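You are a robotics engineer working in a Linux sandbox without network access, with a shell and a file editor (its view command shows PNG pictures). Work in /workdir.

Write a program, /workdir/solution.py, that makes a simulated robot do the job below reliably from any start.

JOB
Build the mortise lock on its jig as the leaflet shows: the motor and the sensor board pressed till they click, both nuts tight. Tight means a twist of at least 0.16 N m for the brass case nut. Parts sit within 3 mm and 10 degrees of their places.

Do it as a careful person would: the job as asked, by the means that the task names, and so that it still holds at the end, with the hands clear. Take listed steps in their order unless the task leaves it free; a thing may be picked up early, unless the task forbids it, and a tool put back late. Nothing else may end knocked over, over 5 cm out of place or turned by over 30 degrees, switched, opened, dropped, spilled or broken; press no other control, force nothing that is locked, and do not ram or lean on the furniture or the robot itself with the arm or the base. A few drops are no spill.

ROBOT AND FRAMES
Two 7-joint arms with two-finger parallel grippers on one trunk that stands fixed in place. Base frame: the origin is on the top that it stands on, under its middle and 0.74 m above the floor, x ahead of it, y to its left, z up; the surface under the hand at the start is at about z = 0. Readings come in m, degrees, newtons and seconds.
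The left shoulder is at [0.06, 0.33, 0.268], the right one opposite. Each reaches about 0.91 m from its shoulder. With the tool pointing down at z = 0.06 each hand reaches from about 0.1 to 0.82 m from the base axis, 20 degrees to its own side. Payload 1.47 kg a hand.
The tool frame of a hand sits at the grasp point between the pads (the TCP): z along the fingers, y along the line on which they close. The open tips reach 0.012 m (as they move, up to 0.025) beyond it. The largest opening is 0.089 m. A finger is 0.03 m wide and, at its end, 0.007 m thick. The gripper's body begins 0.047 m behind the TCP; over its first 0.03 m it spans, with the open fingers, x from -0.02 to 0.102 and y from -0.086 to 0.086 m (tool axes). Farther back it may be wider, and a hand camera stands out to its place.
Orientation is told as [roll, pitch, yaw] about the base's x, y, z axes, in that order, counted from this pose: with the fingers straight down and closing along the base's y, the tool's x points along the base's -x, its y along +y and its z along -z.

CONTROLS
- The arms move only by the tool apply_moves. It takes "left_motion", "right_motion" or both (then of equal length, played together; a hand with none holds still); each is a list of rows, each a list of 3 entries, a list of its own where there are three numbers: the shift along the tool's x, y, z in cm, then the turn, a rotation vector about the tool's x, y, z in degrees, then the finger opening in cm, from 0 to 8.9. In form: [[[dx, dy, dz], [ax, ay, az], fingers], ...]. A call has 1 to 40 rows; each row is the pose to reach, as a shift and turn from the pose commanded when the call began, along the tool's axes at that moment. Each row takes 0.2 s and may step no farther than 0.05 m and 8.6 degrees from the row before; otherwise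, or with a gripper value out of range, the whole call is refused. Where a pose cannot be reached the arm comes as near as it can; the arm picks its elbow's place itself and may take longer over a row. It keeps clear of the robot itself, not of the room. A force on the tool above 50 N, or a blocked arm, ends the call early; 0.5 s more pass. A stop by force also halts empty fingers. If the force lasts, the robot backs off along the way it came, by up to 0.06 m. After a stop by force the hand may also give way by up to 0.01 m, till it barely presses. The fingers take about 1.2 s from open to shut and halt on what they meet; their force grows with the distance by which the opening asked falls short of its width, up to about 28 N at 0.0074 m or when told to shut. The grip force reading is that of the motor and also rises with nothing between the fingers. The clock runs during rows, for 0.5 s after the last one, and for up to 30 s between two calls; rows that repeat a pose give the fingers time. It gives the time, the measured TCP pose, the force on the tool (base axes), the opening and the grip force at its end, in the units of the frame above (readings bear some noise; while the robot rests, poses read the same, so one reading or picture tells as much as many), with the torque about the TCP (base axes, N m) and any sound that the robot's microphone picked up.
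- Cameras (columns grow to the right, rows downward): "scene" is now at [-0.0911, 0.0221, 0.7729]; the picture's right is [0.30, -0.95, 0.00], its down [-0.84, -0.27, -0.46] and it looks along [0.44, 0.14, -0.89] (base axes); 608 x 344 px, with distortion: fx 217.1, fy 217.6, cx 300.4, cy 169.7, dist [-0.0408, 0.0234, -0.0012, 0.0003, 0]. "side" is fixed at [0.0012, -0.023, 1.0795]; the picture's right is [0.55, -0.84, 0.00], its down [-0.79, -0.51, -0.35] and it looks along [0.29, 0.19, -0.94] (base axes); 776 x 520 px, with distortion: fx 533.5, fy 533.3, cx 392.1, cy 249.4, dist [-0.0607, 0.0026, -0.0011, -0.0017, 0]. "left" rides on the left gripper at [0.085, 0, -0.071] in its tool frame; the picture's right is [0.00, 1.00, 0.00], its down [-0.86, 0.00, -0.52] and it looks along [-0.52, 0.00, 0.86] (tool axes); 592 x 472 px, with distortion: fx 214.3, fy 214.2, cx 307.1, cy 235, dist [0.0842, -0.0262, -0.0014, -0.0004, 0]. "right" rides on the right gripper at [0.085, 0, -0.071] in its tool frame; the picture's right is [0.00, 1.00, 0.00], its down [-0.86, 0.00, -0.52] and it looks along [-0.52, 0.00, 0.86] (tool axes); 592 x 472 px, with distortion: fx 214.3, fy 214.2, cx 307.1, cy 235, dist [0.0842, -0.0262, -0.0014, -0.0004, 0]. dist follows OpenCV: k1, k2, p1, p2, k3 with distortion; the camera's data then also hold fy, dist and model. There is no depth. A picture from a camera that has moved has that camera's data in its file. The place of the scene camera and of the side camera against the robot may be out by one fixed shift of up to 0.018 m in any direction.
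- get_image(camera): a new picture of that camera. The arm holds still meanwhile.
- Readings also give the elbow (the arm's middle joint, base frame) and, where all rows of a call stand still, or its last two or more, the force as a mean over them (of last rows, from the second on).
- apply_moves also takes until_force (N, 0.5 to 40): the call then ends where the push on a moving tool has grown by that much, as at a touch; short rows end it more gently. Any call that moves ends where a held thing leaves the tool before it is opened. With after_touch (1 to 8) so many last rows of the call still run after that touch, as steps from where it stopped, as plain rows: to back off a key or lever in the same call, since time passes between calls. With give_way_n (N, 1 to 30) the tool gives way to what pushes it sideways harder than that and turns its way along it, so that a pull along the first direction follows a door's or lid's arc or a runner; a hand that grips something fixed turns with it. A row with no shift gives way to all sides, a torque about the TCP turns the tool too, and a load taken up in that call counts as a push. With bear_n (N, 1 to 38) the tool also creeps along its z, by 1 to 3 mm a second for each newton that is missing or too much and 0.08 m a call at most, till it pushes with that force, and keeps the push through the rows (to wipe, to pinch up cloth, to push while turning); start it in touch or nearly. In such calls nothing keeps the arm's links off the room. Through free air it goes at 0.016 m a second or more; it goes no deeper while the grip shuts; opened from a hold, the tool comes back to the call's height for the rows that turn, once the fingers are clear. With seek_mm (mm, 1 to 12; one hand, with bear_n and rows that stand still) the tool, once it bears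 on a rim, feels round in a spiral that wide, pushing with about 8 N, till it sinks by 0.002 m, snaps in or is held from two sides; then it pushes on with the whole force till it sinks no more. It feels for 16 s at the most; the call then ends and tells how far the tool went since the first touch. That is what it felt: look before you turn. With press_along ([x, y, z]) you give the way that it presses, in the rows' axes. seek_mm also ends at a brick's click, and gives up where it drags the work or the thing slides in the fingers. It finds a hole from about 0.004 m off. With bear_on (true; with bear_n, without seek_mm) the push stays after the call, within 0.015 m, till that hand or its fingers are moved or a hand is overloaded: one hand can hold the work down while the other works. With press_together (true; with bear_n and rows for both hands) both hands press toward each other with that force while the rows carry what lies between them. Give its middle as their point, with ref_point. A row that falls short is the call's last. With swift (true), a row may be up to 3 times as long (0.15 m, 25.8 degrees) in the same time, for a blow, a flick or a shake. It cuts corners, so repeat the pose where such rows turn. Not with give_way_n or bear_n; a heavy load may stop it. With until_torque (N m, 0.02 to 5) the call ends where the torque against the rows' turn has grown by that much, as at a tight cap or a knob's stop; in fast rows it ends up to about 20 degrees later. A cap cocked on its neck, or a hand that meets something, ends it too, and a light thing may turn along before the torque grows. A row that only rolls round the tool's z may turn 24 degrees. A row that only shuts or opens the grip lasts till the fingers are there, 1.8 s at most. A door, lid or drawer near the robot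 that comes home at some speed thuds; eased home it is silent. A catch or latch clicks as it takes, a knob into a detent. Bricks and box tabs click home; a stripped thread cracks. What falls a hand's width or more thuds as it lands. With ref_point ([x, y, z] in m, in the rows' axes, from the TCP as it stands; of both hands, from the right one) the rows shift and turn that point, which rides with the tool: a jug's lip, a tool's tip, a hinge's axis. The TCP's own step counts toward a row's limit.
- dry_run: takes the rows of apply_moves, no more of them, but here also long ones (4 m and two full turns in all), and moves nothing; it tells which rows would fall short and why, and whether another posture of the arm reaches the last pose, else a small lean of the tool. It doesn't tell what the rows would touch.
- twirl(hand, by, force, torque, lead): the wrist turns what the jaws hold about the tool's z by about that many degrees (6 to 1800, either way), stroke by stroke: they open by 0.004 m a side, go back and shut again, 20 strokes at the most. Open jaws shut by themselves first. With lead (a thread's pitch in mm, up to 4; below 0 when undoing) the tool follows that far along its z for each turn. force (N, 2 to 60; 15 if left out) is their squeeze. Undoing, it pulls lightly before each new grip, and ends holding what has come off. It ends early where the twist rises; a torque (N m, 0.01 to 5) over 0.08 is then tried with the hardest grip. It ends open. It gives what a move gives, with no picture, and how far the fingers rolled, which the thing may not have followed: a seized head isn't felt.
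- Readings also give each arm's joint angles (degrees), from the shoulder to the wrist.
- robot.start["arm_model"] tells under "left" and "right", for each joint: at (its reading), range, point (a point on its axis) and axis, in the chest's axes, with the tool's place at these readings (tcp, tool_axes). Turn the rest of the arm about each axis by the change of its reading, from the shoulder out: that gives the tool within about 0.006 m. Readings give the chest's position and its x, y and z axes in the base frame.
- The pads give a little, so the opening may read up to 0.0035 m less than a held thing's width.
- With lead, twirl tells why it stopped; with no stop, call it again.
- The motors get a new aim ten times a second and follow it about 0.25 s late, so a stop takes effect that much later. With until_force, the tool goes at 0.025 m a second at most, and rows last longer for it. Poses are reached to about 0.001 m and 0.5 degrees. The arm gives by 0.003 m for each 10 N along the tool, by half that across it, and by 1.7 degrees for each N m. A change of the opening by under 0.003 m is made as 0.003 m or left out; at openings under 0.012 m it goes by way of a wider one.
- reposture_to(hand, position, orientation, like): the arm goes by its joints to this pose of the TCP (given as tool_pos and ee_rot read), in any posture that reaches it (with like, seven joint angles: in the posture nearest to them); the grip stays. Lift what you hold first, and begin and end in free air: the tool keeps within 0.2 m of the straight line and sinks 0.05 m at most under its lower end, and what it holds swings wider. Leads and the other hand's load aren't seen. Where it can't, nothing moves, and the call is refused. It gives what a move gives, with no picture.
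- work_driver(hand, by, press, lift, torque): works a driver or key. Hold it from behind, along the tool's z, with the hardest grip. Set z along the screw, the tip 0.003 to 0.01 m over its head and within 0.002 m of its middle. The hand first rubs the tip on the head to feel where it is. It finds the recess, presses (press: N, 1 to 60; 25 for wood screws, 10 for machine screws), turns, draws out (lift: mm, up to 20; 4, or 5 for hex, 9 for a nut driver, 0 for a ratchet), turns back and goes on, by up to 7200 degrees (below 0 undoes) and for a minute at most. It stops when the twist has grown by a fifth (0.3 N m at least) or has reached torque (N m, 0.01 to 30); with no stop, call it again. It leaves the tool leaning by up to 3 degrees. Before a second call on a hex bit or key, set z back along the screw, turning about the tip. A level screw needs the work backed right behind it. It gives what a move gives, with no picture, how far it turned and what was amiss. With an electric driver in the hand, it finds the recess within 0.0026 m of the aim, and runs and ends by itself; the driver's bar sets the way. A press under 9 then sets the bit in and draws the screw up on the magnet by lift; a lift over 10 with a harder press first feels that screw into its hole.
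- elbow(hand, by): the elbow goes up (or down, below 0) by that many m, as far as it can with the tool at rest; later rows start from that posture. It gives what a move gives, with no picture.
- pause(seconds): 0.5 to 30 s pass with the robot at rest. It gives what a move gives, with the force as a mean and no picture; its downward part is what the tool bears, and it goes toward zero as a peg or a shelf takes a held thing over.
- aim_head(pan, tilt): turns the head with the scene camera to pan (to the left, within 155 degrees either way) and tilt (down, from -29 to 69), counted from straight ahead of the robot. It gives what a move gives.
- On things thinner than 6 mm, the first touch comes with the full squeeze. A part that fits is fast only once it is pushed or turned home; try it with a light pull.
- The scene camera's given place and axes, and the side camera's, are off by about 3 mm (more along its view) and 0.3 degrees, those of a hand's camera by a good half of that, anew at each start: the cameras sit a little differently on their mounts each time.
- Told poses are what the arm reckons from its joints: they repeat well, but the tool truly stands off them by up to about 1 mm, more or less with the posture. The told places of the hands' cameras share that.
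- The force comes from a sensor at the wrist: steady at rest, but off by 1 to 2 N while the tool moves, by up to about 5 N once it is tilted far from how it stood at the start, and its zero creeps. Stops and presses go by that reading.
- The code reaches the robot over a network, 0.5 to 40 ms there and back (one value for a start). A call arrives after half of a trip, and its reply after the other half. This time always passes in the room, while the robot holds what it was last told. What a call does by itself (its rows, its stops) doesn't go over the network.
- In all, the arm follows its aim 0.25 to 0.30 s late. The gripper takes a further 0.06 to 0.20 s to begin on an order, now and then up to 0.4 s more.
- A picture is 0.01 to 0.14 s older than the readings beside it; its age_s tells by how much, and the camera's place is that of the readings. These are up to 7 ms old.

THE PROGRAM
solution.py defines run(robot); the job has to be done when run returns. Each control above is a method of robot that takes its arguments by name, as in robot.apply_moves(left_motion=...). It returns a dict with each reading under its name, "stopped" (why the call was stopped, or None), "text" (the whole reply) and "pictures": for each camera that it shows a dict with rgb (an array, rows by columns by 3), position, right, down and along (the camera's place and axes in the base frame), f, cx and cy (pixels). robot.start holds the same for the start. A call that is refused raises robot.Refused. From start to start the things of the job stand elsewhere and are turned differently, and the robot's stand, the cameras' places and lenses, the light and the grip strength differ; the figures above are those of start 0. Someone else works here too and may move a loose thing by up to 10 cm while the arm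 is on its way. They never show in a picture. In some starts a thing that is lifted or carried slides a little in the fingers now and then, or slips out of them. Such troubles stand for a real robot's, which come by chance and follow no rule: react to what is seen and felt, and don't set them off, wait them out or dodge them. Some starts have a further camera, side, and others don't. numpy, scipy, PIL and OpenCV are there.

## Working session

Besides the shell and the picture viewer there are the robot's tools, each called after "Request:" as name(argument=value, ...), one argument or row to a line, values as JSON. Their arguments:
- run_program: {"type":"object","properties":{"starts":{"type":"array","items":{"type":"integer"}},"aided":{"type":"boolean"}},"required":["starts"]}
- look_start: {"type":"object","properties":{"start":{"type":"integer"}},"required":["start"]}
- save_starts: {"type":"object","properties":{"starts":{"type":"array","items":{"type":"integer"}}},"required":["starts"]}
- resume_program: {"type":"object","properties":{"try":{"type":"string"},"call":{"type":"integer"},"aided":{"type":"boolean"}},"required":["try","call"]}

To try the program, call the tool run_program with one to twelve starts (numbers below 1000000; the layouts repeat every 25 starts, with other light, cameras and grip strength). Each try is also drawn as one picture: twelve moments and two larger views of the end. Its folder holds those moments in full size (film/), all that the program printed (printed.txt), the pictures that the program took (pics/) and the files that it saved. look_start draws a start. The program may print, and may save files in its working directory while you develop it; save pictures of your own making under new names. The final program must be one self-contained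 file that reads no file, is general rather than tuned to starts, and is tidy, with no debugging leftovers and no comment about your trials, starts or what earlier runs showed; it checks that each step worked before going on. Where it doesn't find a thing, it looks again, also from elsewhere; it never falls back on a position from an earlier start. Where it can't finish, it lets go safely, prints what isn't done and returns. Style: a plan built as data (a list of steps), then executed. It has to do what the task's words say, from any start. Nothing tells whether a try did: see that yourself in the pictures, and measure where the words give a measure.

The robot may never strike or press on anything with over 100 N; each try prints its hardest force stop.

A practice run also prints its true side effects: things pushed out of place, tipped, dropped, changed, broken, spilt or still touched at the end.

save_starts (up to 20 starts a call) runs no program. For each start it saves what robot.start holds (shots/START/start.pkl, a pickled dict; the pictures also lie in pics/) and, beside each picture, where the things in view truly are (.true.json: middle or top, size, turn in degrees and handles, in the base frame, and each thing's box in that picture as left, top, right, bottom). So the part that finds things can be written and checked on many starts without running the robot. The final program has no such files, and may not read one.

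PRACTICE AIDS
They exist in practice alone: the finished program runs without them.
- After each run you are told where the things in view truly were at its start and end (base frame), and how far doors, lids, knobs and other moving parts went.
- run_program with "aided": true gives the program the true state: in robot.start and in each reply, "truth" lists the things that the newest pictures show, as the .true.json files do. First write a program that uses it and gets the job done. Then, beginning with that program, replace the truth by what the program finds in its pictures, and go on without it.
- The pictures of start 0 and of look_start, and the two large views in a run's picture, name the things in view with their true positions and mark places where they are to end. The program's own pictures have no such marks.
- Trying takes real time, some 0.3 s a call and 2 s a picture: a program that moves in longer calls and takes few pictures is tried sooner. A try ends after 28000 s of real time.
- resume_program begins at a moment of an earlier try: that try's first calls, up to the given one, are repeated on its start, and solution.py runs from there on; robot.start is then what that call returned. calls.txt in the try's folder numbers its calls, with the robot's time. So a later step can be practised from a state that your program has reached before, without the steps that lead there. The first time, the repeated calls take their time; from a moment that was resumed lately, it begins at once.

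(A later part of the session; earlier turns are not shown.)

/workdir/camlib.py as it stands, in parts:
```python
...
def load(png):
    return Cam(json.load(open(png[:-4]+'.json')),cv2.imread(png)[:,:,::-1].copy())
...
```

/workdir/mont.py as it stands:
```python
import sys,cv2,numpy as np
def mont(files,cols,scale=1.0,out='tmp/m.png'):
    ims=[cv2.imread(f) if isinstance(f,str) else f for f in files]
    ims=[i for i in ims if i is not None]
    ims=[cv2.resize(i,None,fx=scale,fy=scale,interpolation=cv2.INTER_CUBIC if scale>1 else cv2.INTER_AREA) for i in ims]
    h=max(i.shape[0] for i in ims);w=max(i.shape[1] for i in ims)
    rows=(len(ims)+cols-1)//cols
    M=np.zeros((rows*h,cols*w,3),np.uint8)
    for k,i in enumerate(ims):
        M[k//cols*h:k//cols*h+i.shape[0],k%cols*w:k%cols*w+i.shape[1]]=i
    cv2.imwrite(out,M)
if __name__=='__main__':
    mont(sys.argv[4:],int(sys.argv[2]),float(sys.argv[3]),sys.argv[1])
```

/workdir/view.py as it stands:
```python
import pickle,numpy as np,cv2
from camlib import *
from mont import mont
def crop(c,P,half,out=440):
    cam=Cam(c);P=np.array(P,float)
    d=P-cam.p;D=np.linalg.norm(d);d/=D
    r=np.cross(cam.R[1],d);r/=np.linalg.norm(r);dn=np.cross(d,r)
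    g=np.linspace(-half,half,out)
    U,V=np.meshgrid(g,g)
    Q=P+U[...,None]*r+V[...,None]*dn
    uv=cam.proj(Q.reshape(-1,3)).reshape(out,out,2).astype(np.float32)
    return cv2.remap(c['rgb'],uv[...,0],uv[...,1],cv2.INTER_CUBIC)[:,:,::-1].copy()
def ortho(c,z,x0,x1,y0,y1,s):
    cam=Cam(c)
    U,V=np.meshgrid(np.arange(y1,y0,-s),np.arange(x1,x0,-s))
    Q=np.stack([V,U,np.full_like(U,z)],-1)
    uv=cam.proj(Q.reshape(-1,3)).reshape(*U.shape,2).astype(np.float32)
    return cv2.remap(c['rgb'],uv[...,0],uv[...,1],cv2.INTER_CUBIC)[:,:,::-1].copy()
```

View /workdir/tmp/g1.png

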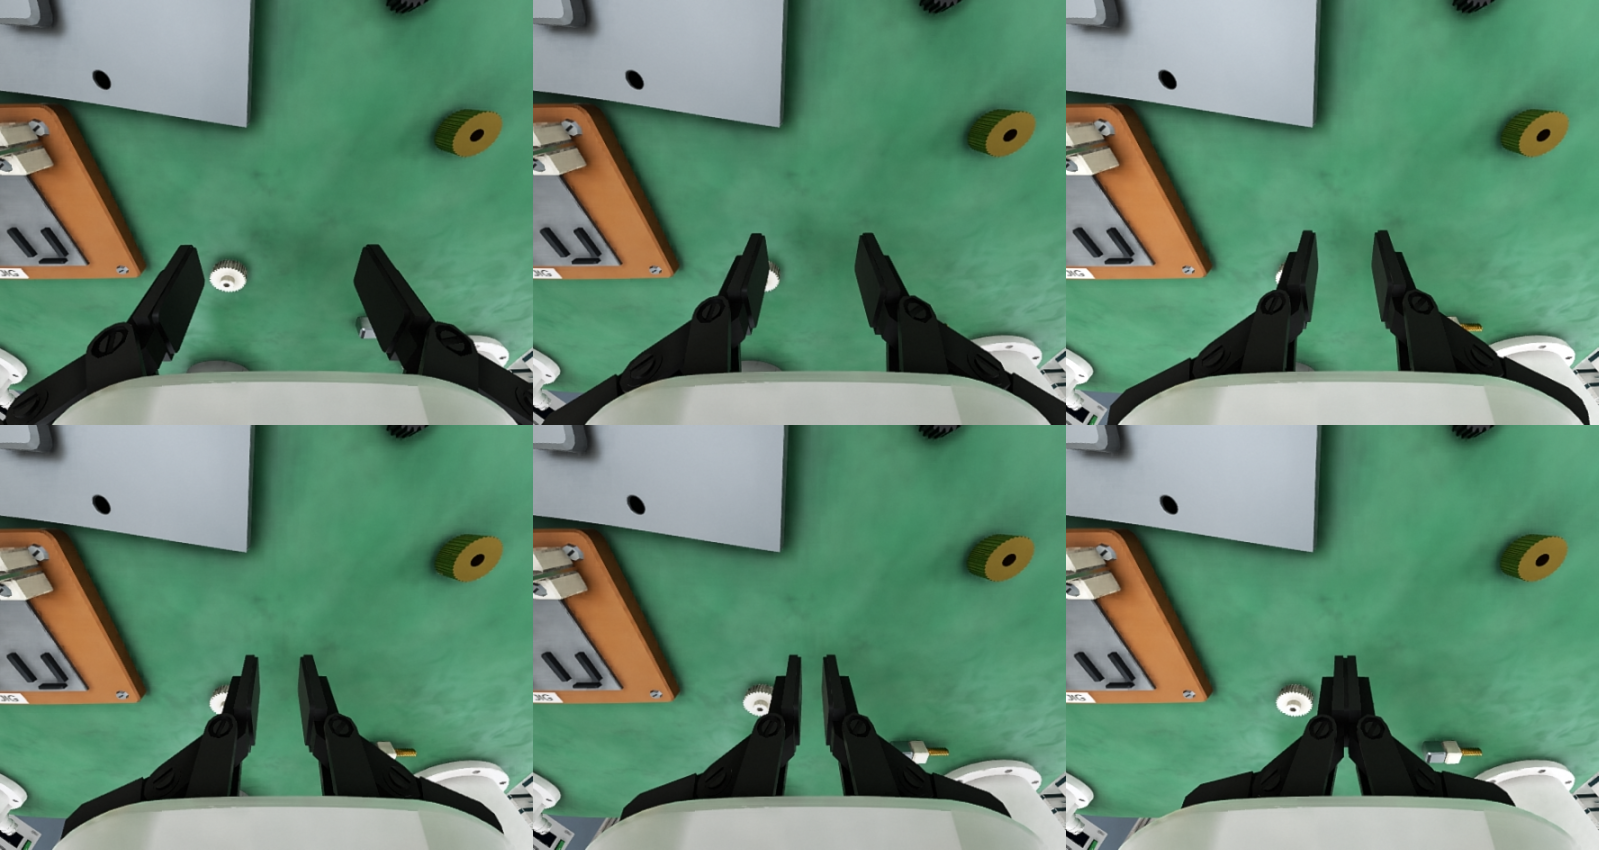

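View /workdir/tmp/g2.png

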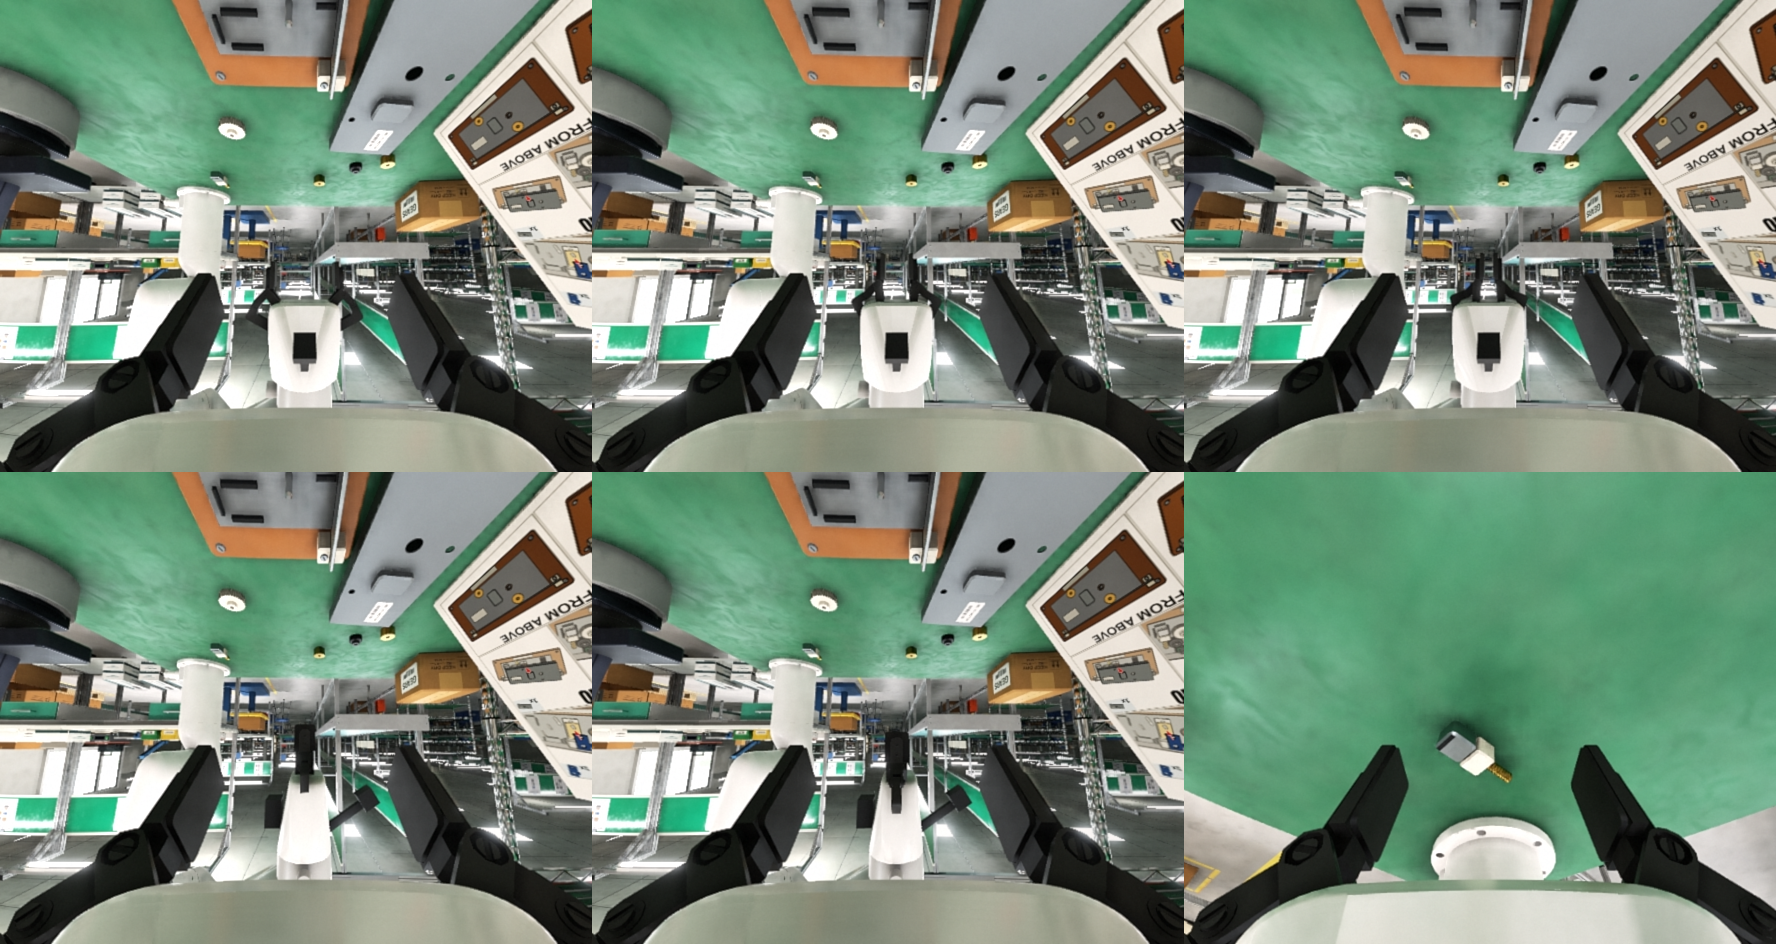

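View /workdir/tmp/m.png

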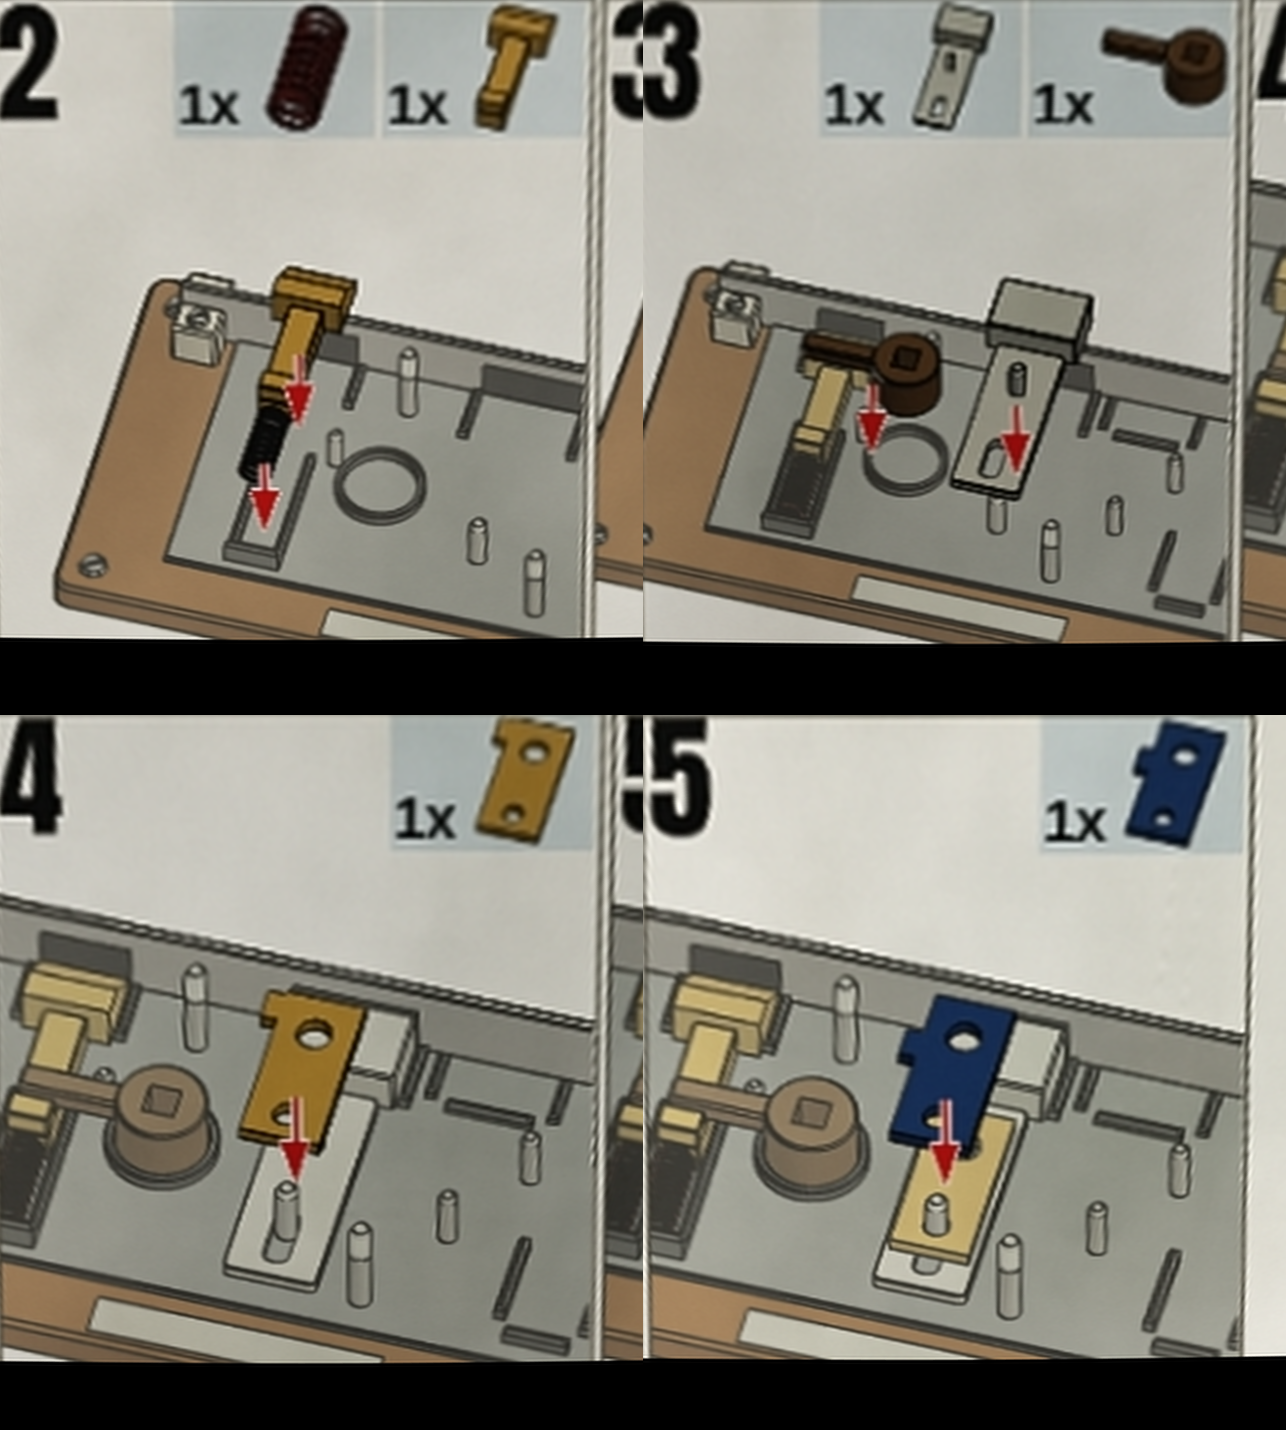

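View /workdir/tmp/m2.png

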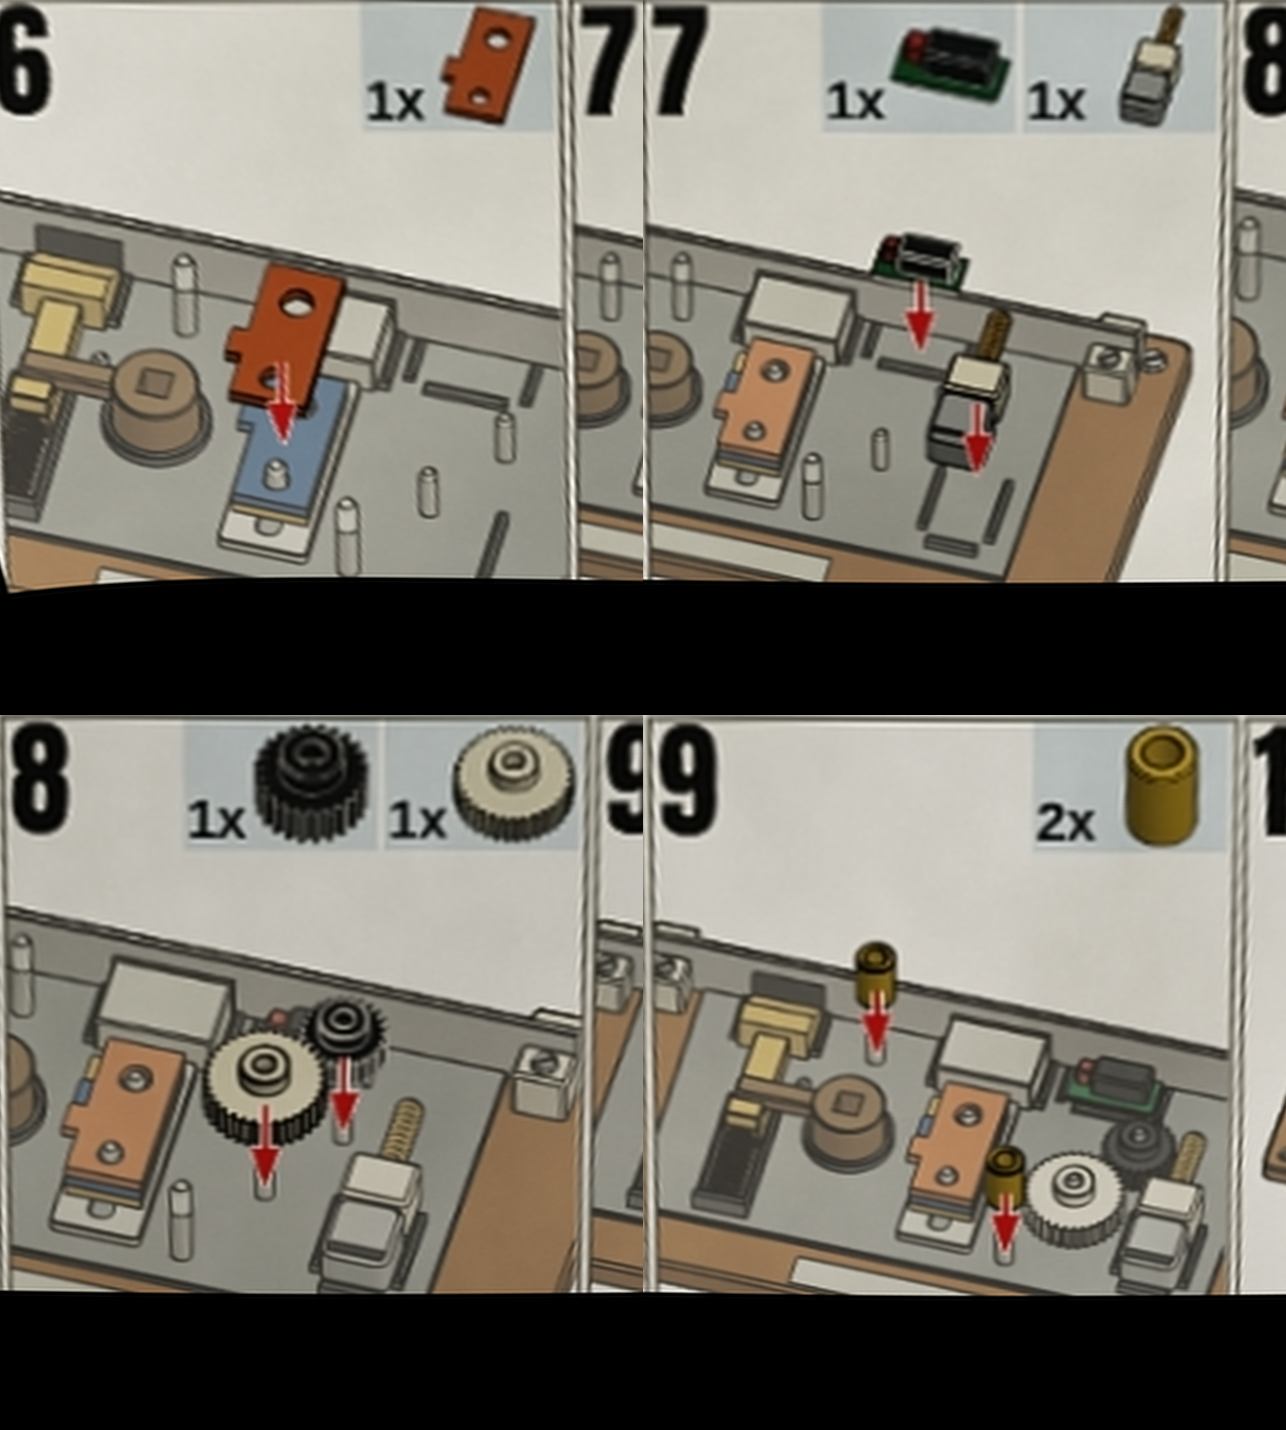

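View /workdir/tmp/m3.png

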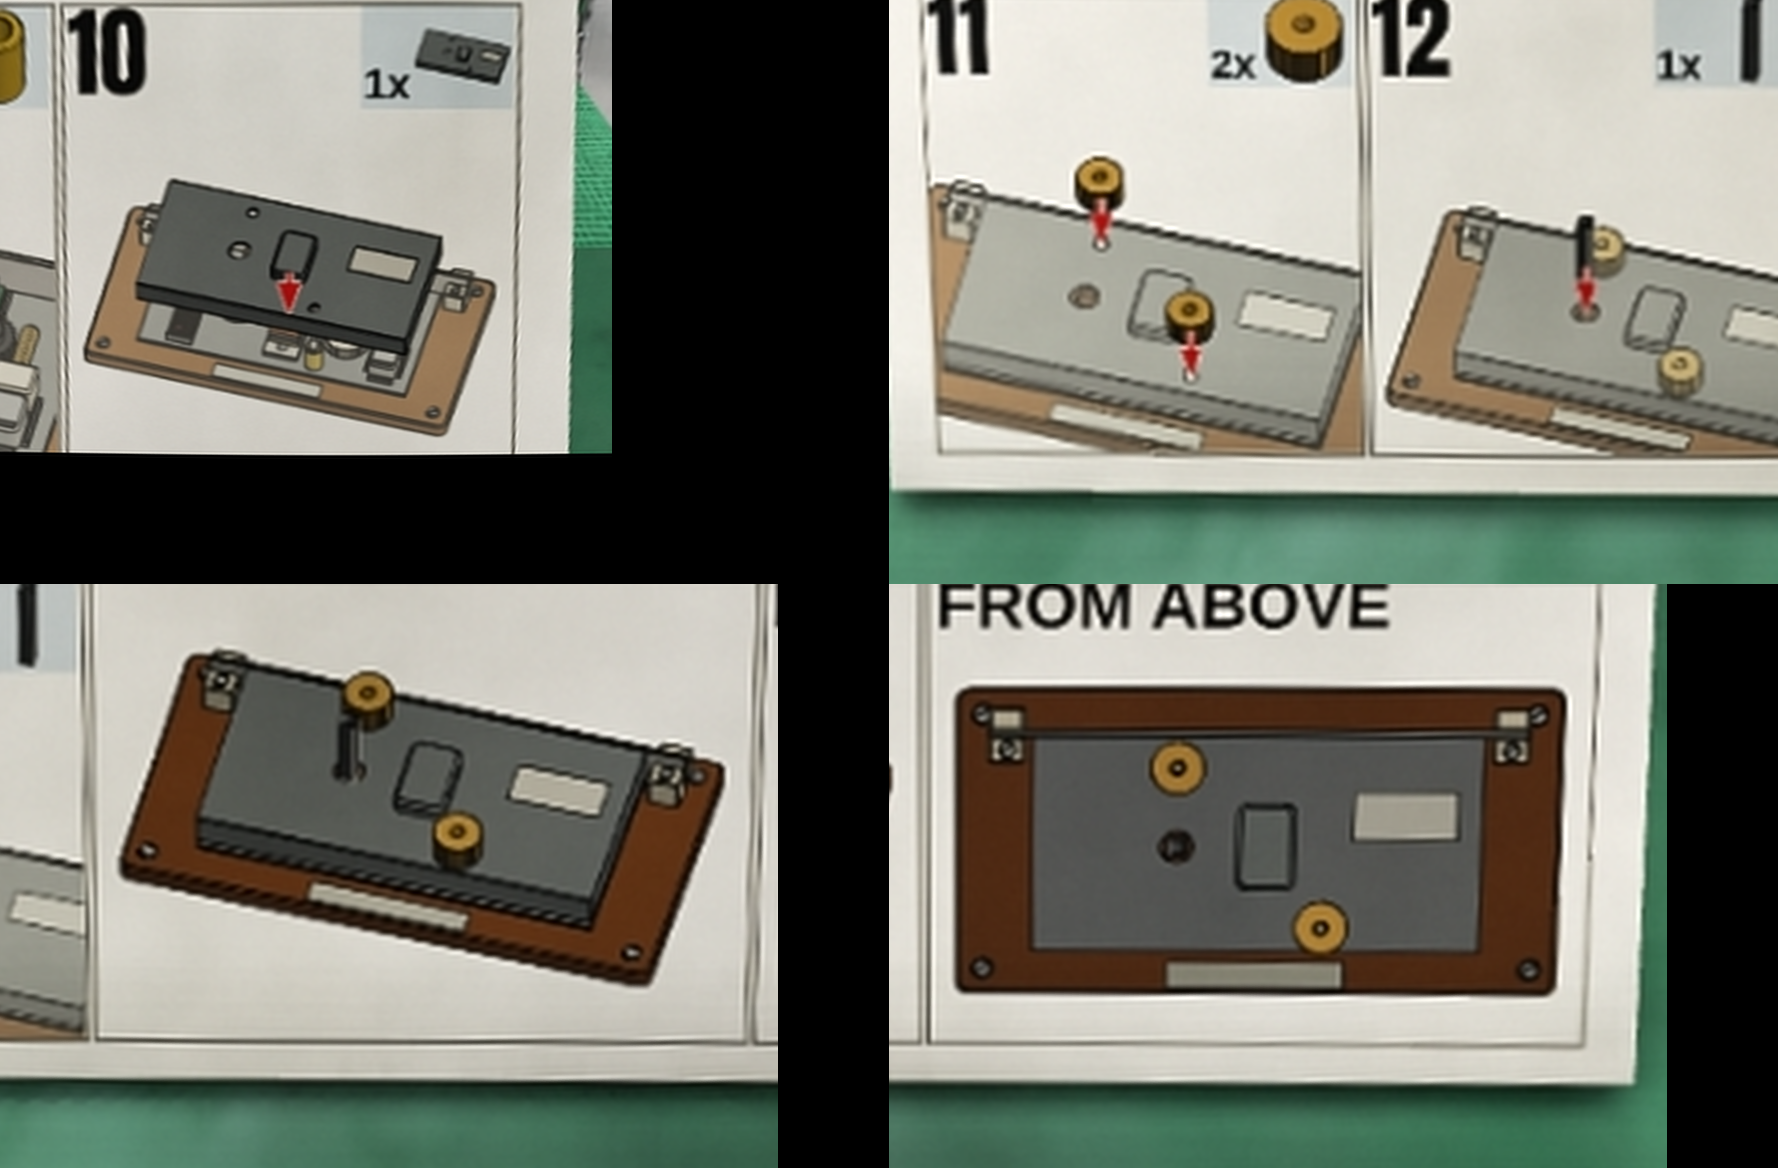

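```bash
cd /workdir && cat fitjig2.py && python -c "
import pickle,numpy as np
np.set_printoptions(precision=4,suppress=True,linewidth=200)
L=pickle.load(open('runs/003_start0/log.pkl','rb'))
from scipy.spatial.transform import Rotation as Rot
for i,c in enumerate(L):
    if i<24 or 62<i<70: print(i,c['tag'],c['side'],c['p'],Rot.from_matrix(c['R']@np.diag([-1,1,-1])).as_euler('xyz',degrees=True).round(1))
print({k:v for k,v in L[0].items() if k not in ('rgb','truth')})
T={}
for c in L:
    for t in c['truth']: T[(t['name'],tuple(t['centre']))]=t
for t in T.values(): print(t)
"
```

```text
from fitjig import *
P,T,poses=pickle.load(open('tmp/jig.pkl','rb'))
V=[]
for c in L:
    if c['tag']=='jig' and c['side']=='right':
        v=View(c);v.free=mask;V.append(v)
for v,p in zip(V,poses):v.pose=p
P.update(bx=134.5,ch=15.5,cx0=105,cx1=119,cy0=36.5,fh=23,ft=3,fx=121,cy2=52,cy3=61,plh=16.9,bt=12)
P,T,D=model_fit(build,P,V,T,[1e-3]*6,fixed=('px',),perview=(1,0.5),iters=(5,4,3,2,2,2))
for v,d in zip(V,D): v.pose=v.pose@inv(twist(d))
P,T,D=model_fit(build,P,V,T,[1e-3]*6,fixed=('px',),perview=(1,0.5),iters=(3,2,2))
for v,d in zip(V,D): v.pose=v.pose@inv(twist(d))
shape=Shape(build(P))
pickle.dump((P,T,[v.pose for v in V]),open('tmp/jig2.pkl','wb'))
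mont([draw(V[i],shape,T,2.5) for i in (17,3)],1,1,'tmp/m.png')
from scipy.optimize import least_squares
for side in ('right','left'):
    cs=[c for c in L if c['tag']=='jig' and c['side']==side]
    M=[];told=[];tool=[]
    for c in cs:
        v=View(c);v.free=mask;f=fit_pose(shape,[v],T,[2,2,2,1,1,1],7);f=fit_pose(shape,[v],f.pose,[2,2,2,1,1,1],3)
        M.append(inv(v.pose)@f.pose);told.append(v.told)
        t=np.eye(4);t[:3,:3]=c['R'];t[:3,3]=c['p']*1000;tool.append(t@inv(tool[0])@told[0] if tool else t)
        if len(tool)==1: t0=t
        tool[-1]=t if len(tool)==1 else t
    for nm,B in (('cam',told),('tool',[t@inv(t0)@told[0] for t in tool])):
        def res(x): return np.concatenate([np.concatenate([untwist(inv(T@twist(x[6:]))@b@twist(x[:6])@m)*[1,1,1,2,2,2] for b,m in zip(B,M)]),x[:3]*0.05])
        r=least_squares(res,np.zeros(12));R=r.fun[:-3].reshape(-1,6)/[1,1,1,2,2,2]
        print(side,nm,r.x,R.std(0))
        if nm=='cam':print(R)
0 jig right [0.338  0.1912 0.0745] [-0.1 -0.2 45. ]
1 jig right [0.35   0.1628 0.0748] [-0.1  0.1  0.1]
2 jig right [0.3385 0.1353 0.075 ] [ -0.    0.1 -44.8]
3 jig right [0.3101 0.1233 0.0754] [  0.    0.2 -90. ]
4 jig right [0.2818 0.1349 0.0752] [   0.1    0.  -135. ]
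5 jig right [0.2702 0.163  0.0753] [   0.     0.  -179.9]
6 jig right [0.2818 0.1915 0.0749] [  0.   -0.1 135.1]
7 jig right [0.3096 0.203  0.075 ] [ 0.1 -0.1 90. ]
8 jig right [0.3099 0.1498 0.06  ] [ 0.1 -0.1 90.1]
9 jig right [0.282  0.1385 0.0603] [ -0.1   0.  135. ]
10 jig right [0.2705 0.1101 0.0601] [  -0.2    0.1 -179.9]
11 jig right [0.2813 0.0816 0.0601] [  -0.1    0.3 -135. ]
12 jig right [0.3097 0.0703 0.0601] [  0.2   0.1 -89.9]
13 jig right [0.3386 0.0817 0.06  ] [  0.2   0.  -44.9]
14 jig right [0.3502 0.11   0.0602] [0.2 0.  0. ]
15 jig right [0.3385 0.1381 0.0604] [ 0.1  0.  45. ]
16 jig right [0.3387 0.2384 0.06  ] [ 0.1  0.  45. ]
17 jig right [0.3504 0.2102 0.0603] [0.2 0.  0. ]
18 jig right [0.338  0.1816 0.0606] [  0.   -0.3 -44.8]
19 jig right [0.3101 0.1693 0.0603] [  0.    0.1 -89.8]
20 jig right [0.2815 0.1811 0.06  ] [  -0.1    0.1 -135. ]
21 jig right [0.2699 0.2102 0.0599] [   0.    -0.1 -180. ]
22 jig right [0.2816 0.2384 0.0602] [  0.1  -0.2 135.2]
23 jig right [0.3098 0.2496 0.0596] [ 0.1 -0.1 90. ]
63 jig left [0.3093 0.1228 0.075 ] [ -0.2   0.  -90. ]
64 jig left [0.2812 0.1348 0.075 ] [   0.     0.2 -135. ]
65 jig left [0.2699 0.1628 0.0746] [  0.1   0.2 180. ]
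66 jig left [0.2812 0.1913 0.0746] [  0.1   0.2 135. ]
67 jig left [0.3096 0.2031 0.0749] [ 0.2  0.2 89.8]
68 jig left [0.338  0.1912 0.0754] [ 0.   0.1 45. ]
69 jig left [0.3501 0.1631 0.0749] [ 0.2  0.1 -0.1]
{'position': array([0.2772, 0.1313, 0.1458]), 'right': array([-0.707 ,  0.7072, -0.0028]), 'down': array([0.6027, 0.6047, 0.5207]), 'along': array([ 0.37  ,  0.3664, -0.8538]), 'f': 214.3, 'cx': 307.1, 'cy': 235.0, 'fy': 214.2, 'dist': array([ 0.0842, -0.0262, -0.0014, -0.0004,  0.    ]), 'model': 'radial', 'age_s': 0.051, 'side': 'right', 'tag': 'jig', 'p': array([0.338 , 0.1912, 0.0745]), 'R': array([[-0.7071, -0.7071,  0.0037],
       [-0.7071,  0.7071,  0.0012],
       [-0.0035, -0.0017, -1.    ]]), 'cp': array([0.3383, 0.1913, 0.075 ]), 'cR': array([[-0.7071, -0.7071,  0.    ],
       [-0.7071,  0.7071,  0.    ],
       [ 0.    ,  0.    , -1.    ]]), 'q': array([  36.7,   37.2,   30.5,   96.8,  -23. ,   52.2, -148.6]), 'w': 0.0887}
{'name': 'brass latch bolt', 'centre': [0.507, 0.427, 0.009], 'size': [0.024, 0.062, 0.017], 'yaw': -37.0, 'tilt': 0, 'foot_top_z': [0.0, 0.017]}
{'name': 'red bolt spring', 'centre': [0.443, 0.237, 0.006], 'size': [0.011, 0.026, 0.011], 'yaw': -137.0, 'tilt': 0, 'foot_top_z': [0.0, 0.011]}
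{'name': 'bronze follower', 'centre': [0.248, 0.515, 0.01], 'size': [0.052, 0.025, 0.019], 'yaw': -23.0, 'tilt': 0, 'foot_top_z': [0.0, 0.019]}
{'name': 'steel dead bolt', 'centre': [0.369, 0.696, 0.009], 'size': [0.034, 0.088, 0.018], 'yaw': 105.0, 'tilt': 0, 'foot_top_z': [0.0, 0.018]}
{'name': 'brass tumbler plate', 'centre': [0.402, 0.358, 0.018], 'size': [0.026, 0.048, 0.004], 'yaw': -80.0, 'tilt': 0, 'foot_top_z': [0.016, 0.02]}
{'name': 'blue tumbler plate', 'centre': [0.393, 0.41, 0.018], 'size': [0.026, 0.048, 0.004], 'yaw': -80.0, 'tilt': 0, 'foot_top_z': [0.016, 0.02]}
{'name': 'copper tumbler plate', 'centre': [0.384, 0.461, 0.018], 'size': [0.026, 0.048, 0.004], 'yaw': -80.0, 'tilt': 0, 'foot_top_z': [0.016, 0.02]}
{'name': 'large white gear', 'centre': [0.228, -0.042, 0.008], 'size': [0.034, 0.034, 0.016], 'yaw': -8.0, 'tilt': 0, 'foot_top_z': [0.0, 0.016]}
{'name': 'small black gear', 'centre': [0.427, -0.151, 0.008], 'size': [0.024, 0.024, 0.016], 'yaw': 179.0, 'tilt': 0, 'foot_top_z': [0.0, 0.016]}
{'name': 'yellow spacer sleeve', 'centre': [0.384, 0.642, 0.01], 'size': [0.013, 0.013, 0.02], 'yaw': 157.0, 'tilt': 0, 'foot_top_z': [0.0, 0.02]}
{'name': 'yellow spacer sleeve', 'centre': [0.249, 0.409, 0.01], 'size': [0.013, 0.013, 0.02], 'yaw': -5.0, 'tilt': 0, 'foot_top_z': [0.0, 0.02]}
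{'name': 'mortise case cover', 'centre': [0.427, 0.021, 0.014], 'size': [0.2, 0.097, 0.028], 'yaw': -97.0, 'tilt': 0, 'foot_top_z': [0.0, 0.029]}
{'name': 'square handle bar', 'centre': [0.379, 0.586, 0.04], 'size': [0.008, 0.008, 0.064], 'yaw': -80.0, 'tilt': 0, 'foot_top_z': [0.008, 0.072]}
{'name': 'brass case nut', 'centre': [0.475, -0.119, 0.009], 'size': [0.024, 0.024, 0.018], 'yaw': 1.0, 'tilt': 0, 'foot_top_z': [0.0, 0.018]}
{'name': 'brass case nut', 'centre': [0.36, -0.202, 0.009], 'size': [0.024, 0.024, 0.018], 'yaw': -80.0, 'tilt': 0, 'foot_top_z': [0.0, 0.018]}
{'name': 'worm drive motor', 'centre': [0.147, -0.217, 0.008], 'size': [0.02, 0.063, 0.016], 'yaw': -175.0, 'tilt': 0, 'foot_top_z': [0.0, 0.016]}
{'name': 'steel dead bolt', 'centre': [0.295, 0.708, 0.009], 'size': [0.034, 0.088, 0.018], 'yaw': 103.0, 'tilt': 0, 'foot_top_z': [0.0, 0.018]}
```

```bash
cd /workdir && cat > crops.py <<'E'
import sys
from view import *
L3=pickle.load(open('runs/003_start0/log.pkl','rb'));L4=pickle.load(open('runs/004_start0/log.pkl','rb'))
ims=[crop(L3[i],[0.507,0.427,0.009],0.04,400) for i in range(105,109)]
ims+=[crop(L4[i],[0.369,0.696,0.009],0.052,400) for i in (29,31,33,34)]
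ims+=[crop(L3[i],[0.248,0.515,0.01],0.035,400) for i in (70,72,73,75)]
mont(ims,4,1,'tmp/m.png')
ims=[crop(L3[i],[0.437,0.19,0.005],0.024,300) for i in range(24,30)]
ims+=[crop(L3[i],[0.443,0.237,0.006],0.022,300) for i in range(24,30)]
ims+=[crop(L3[i],[0.393,0.41,0.015],0.045,300) for i in range(85,91)]
ims+=[crop(L3[i],[0.379,0.586,0.03],0.05,300) for i in range(98,104)]
mont(ims,6,1,'tmp/m2.png')
E
python crops.py
```

```text
(no output)
```

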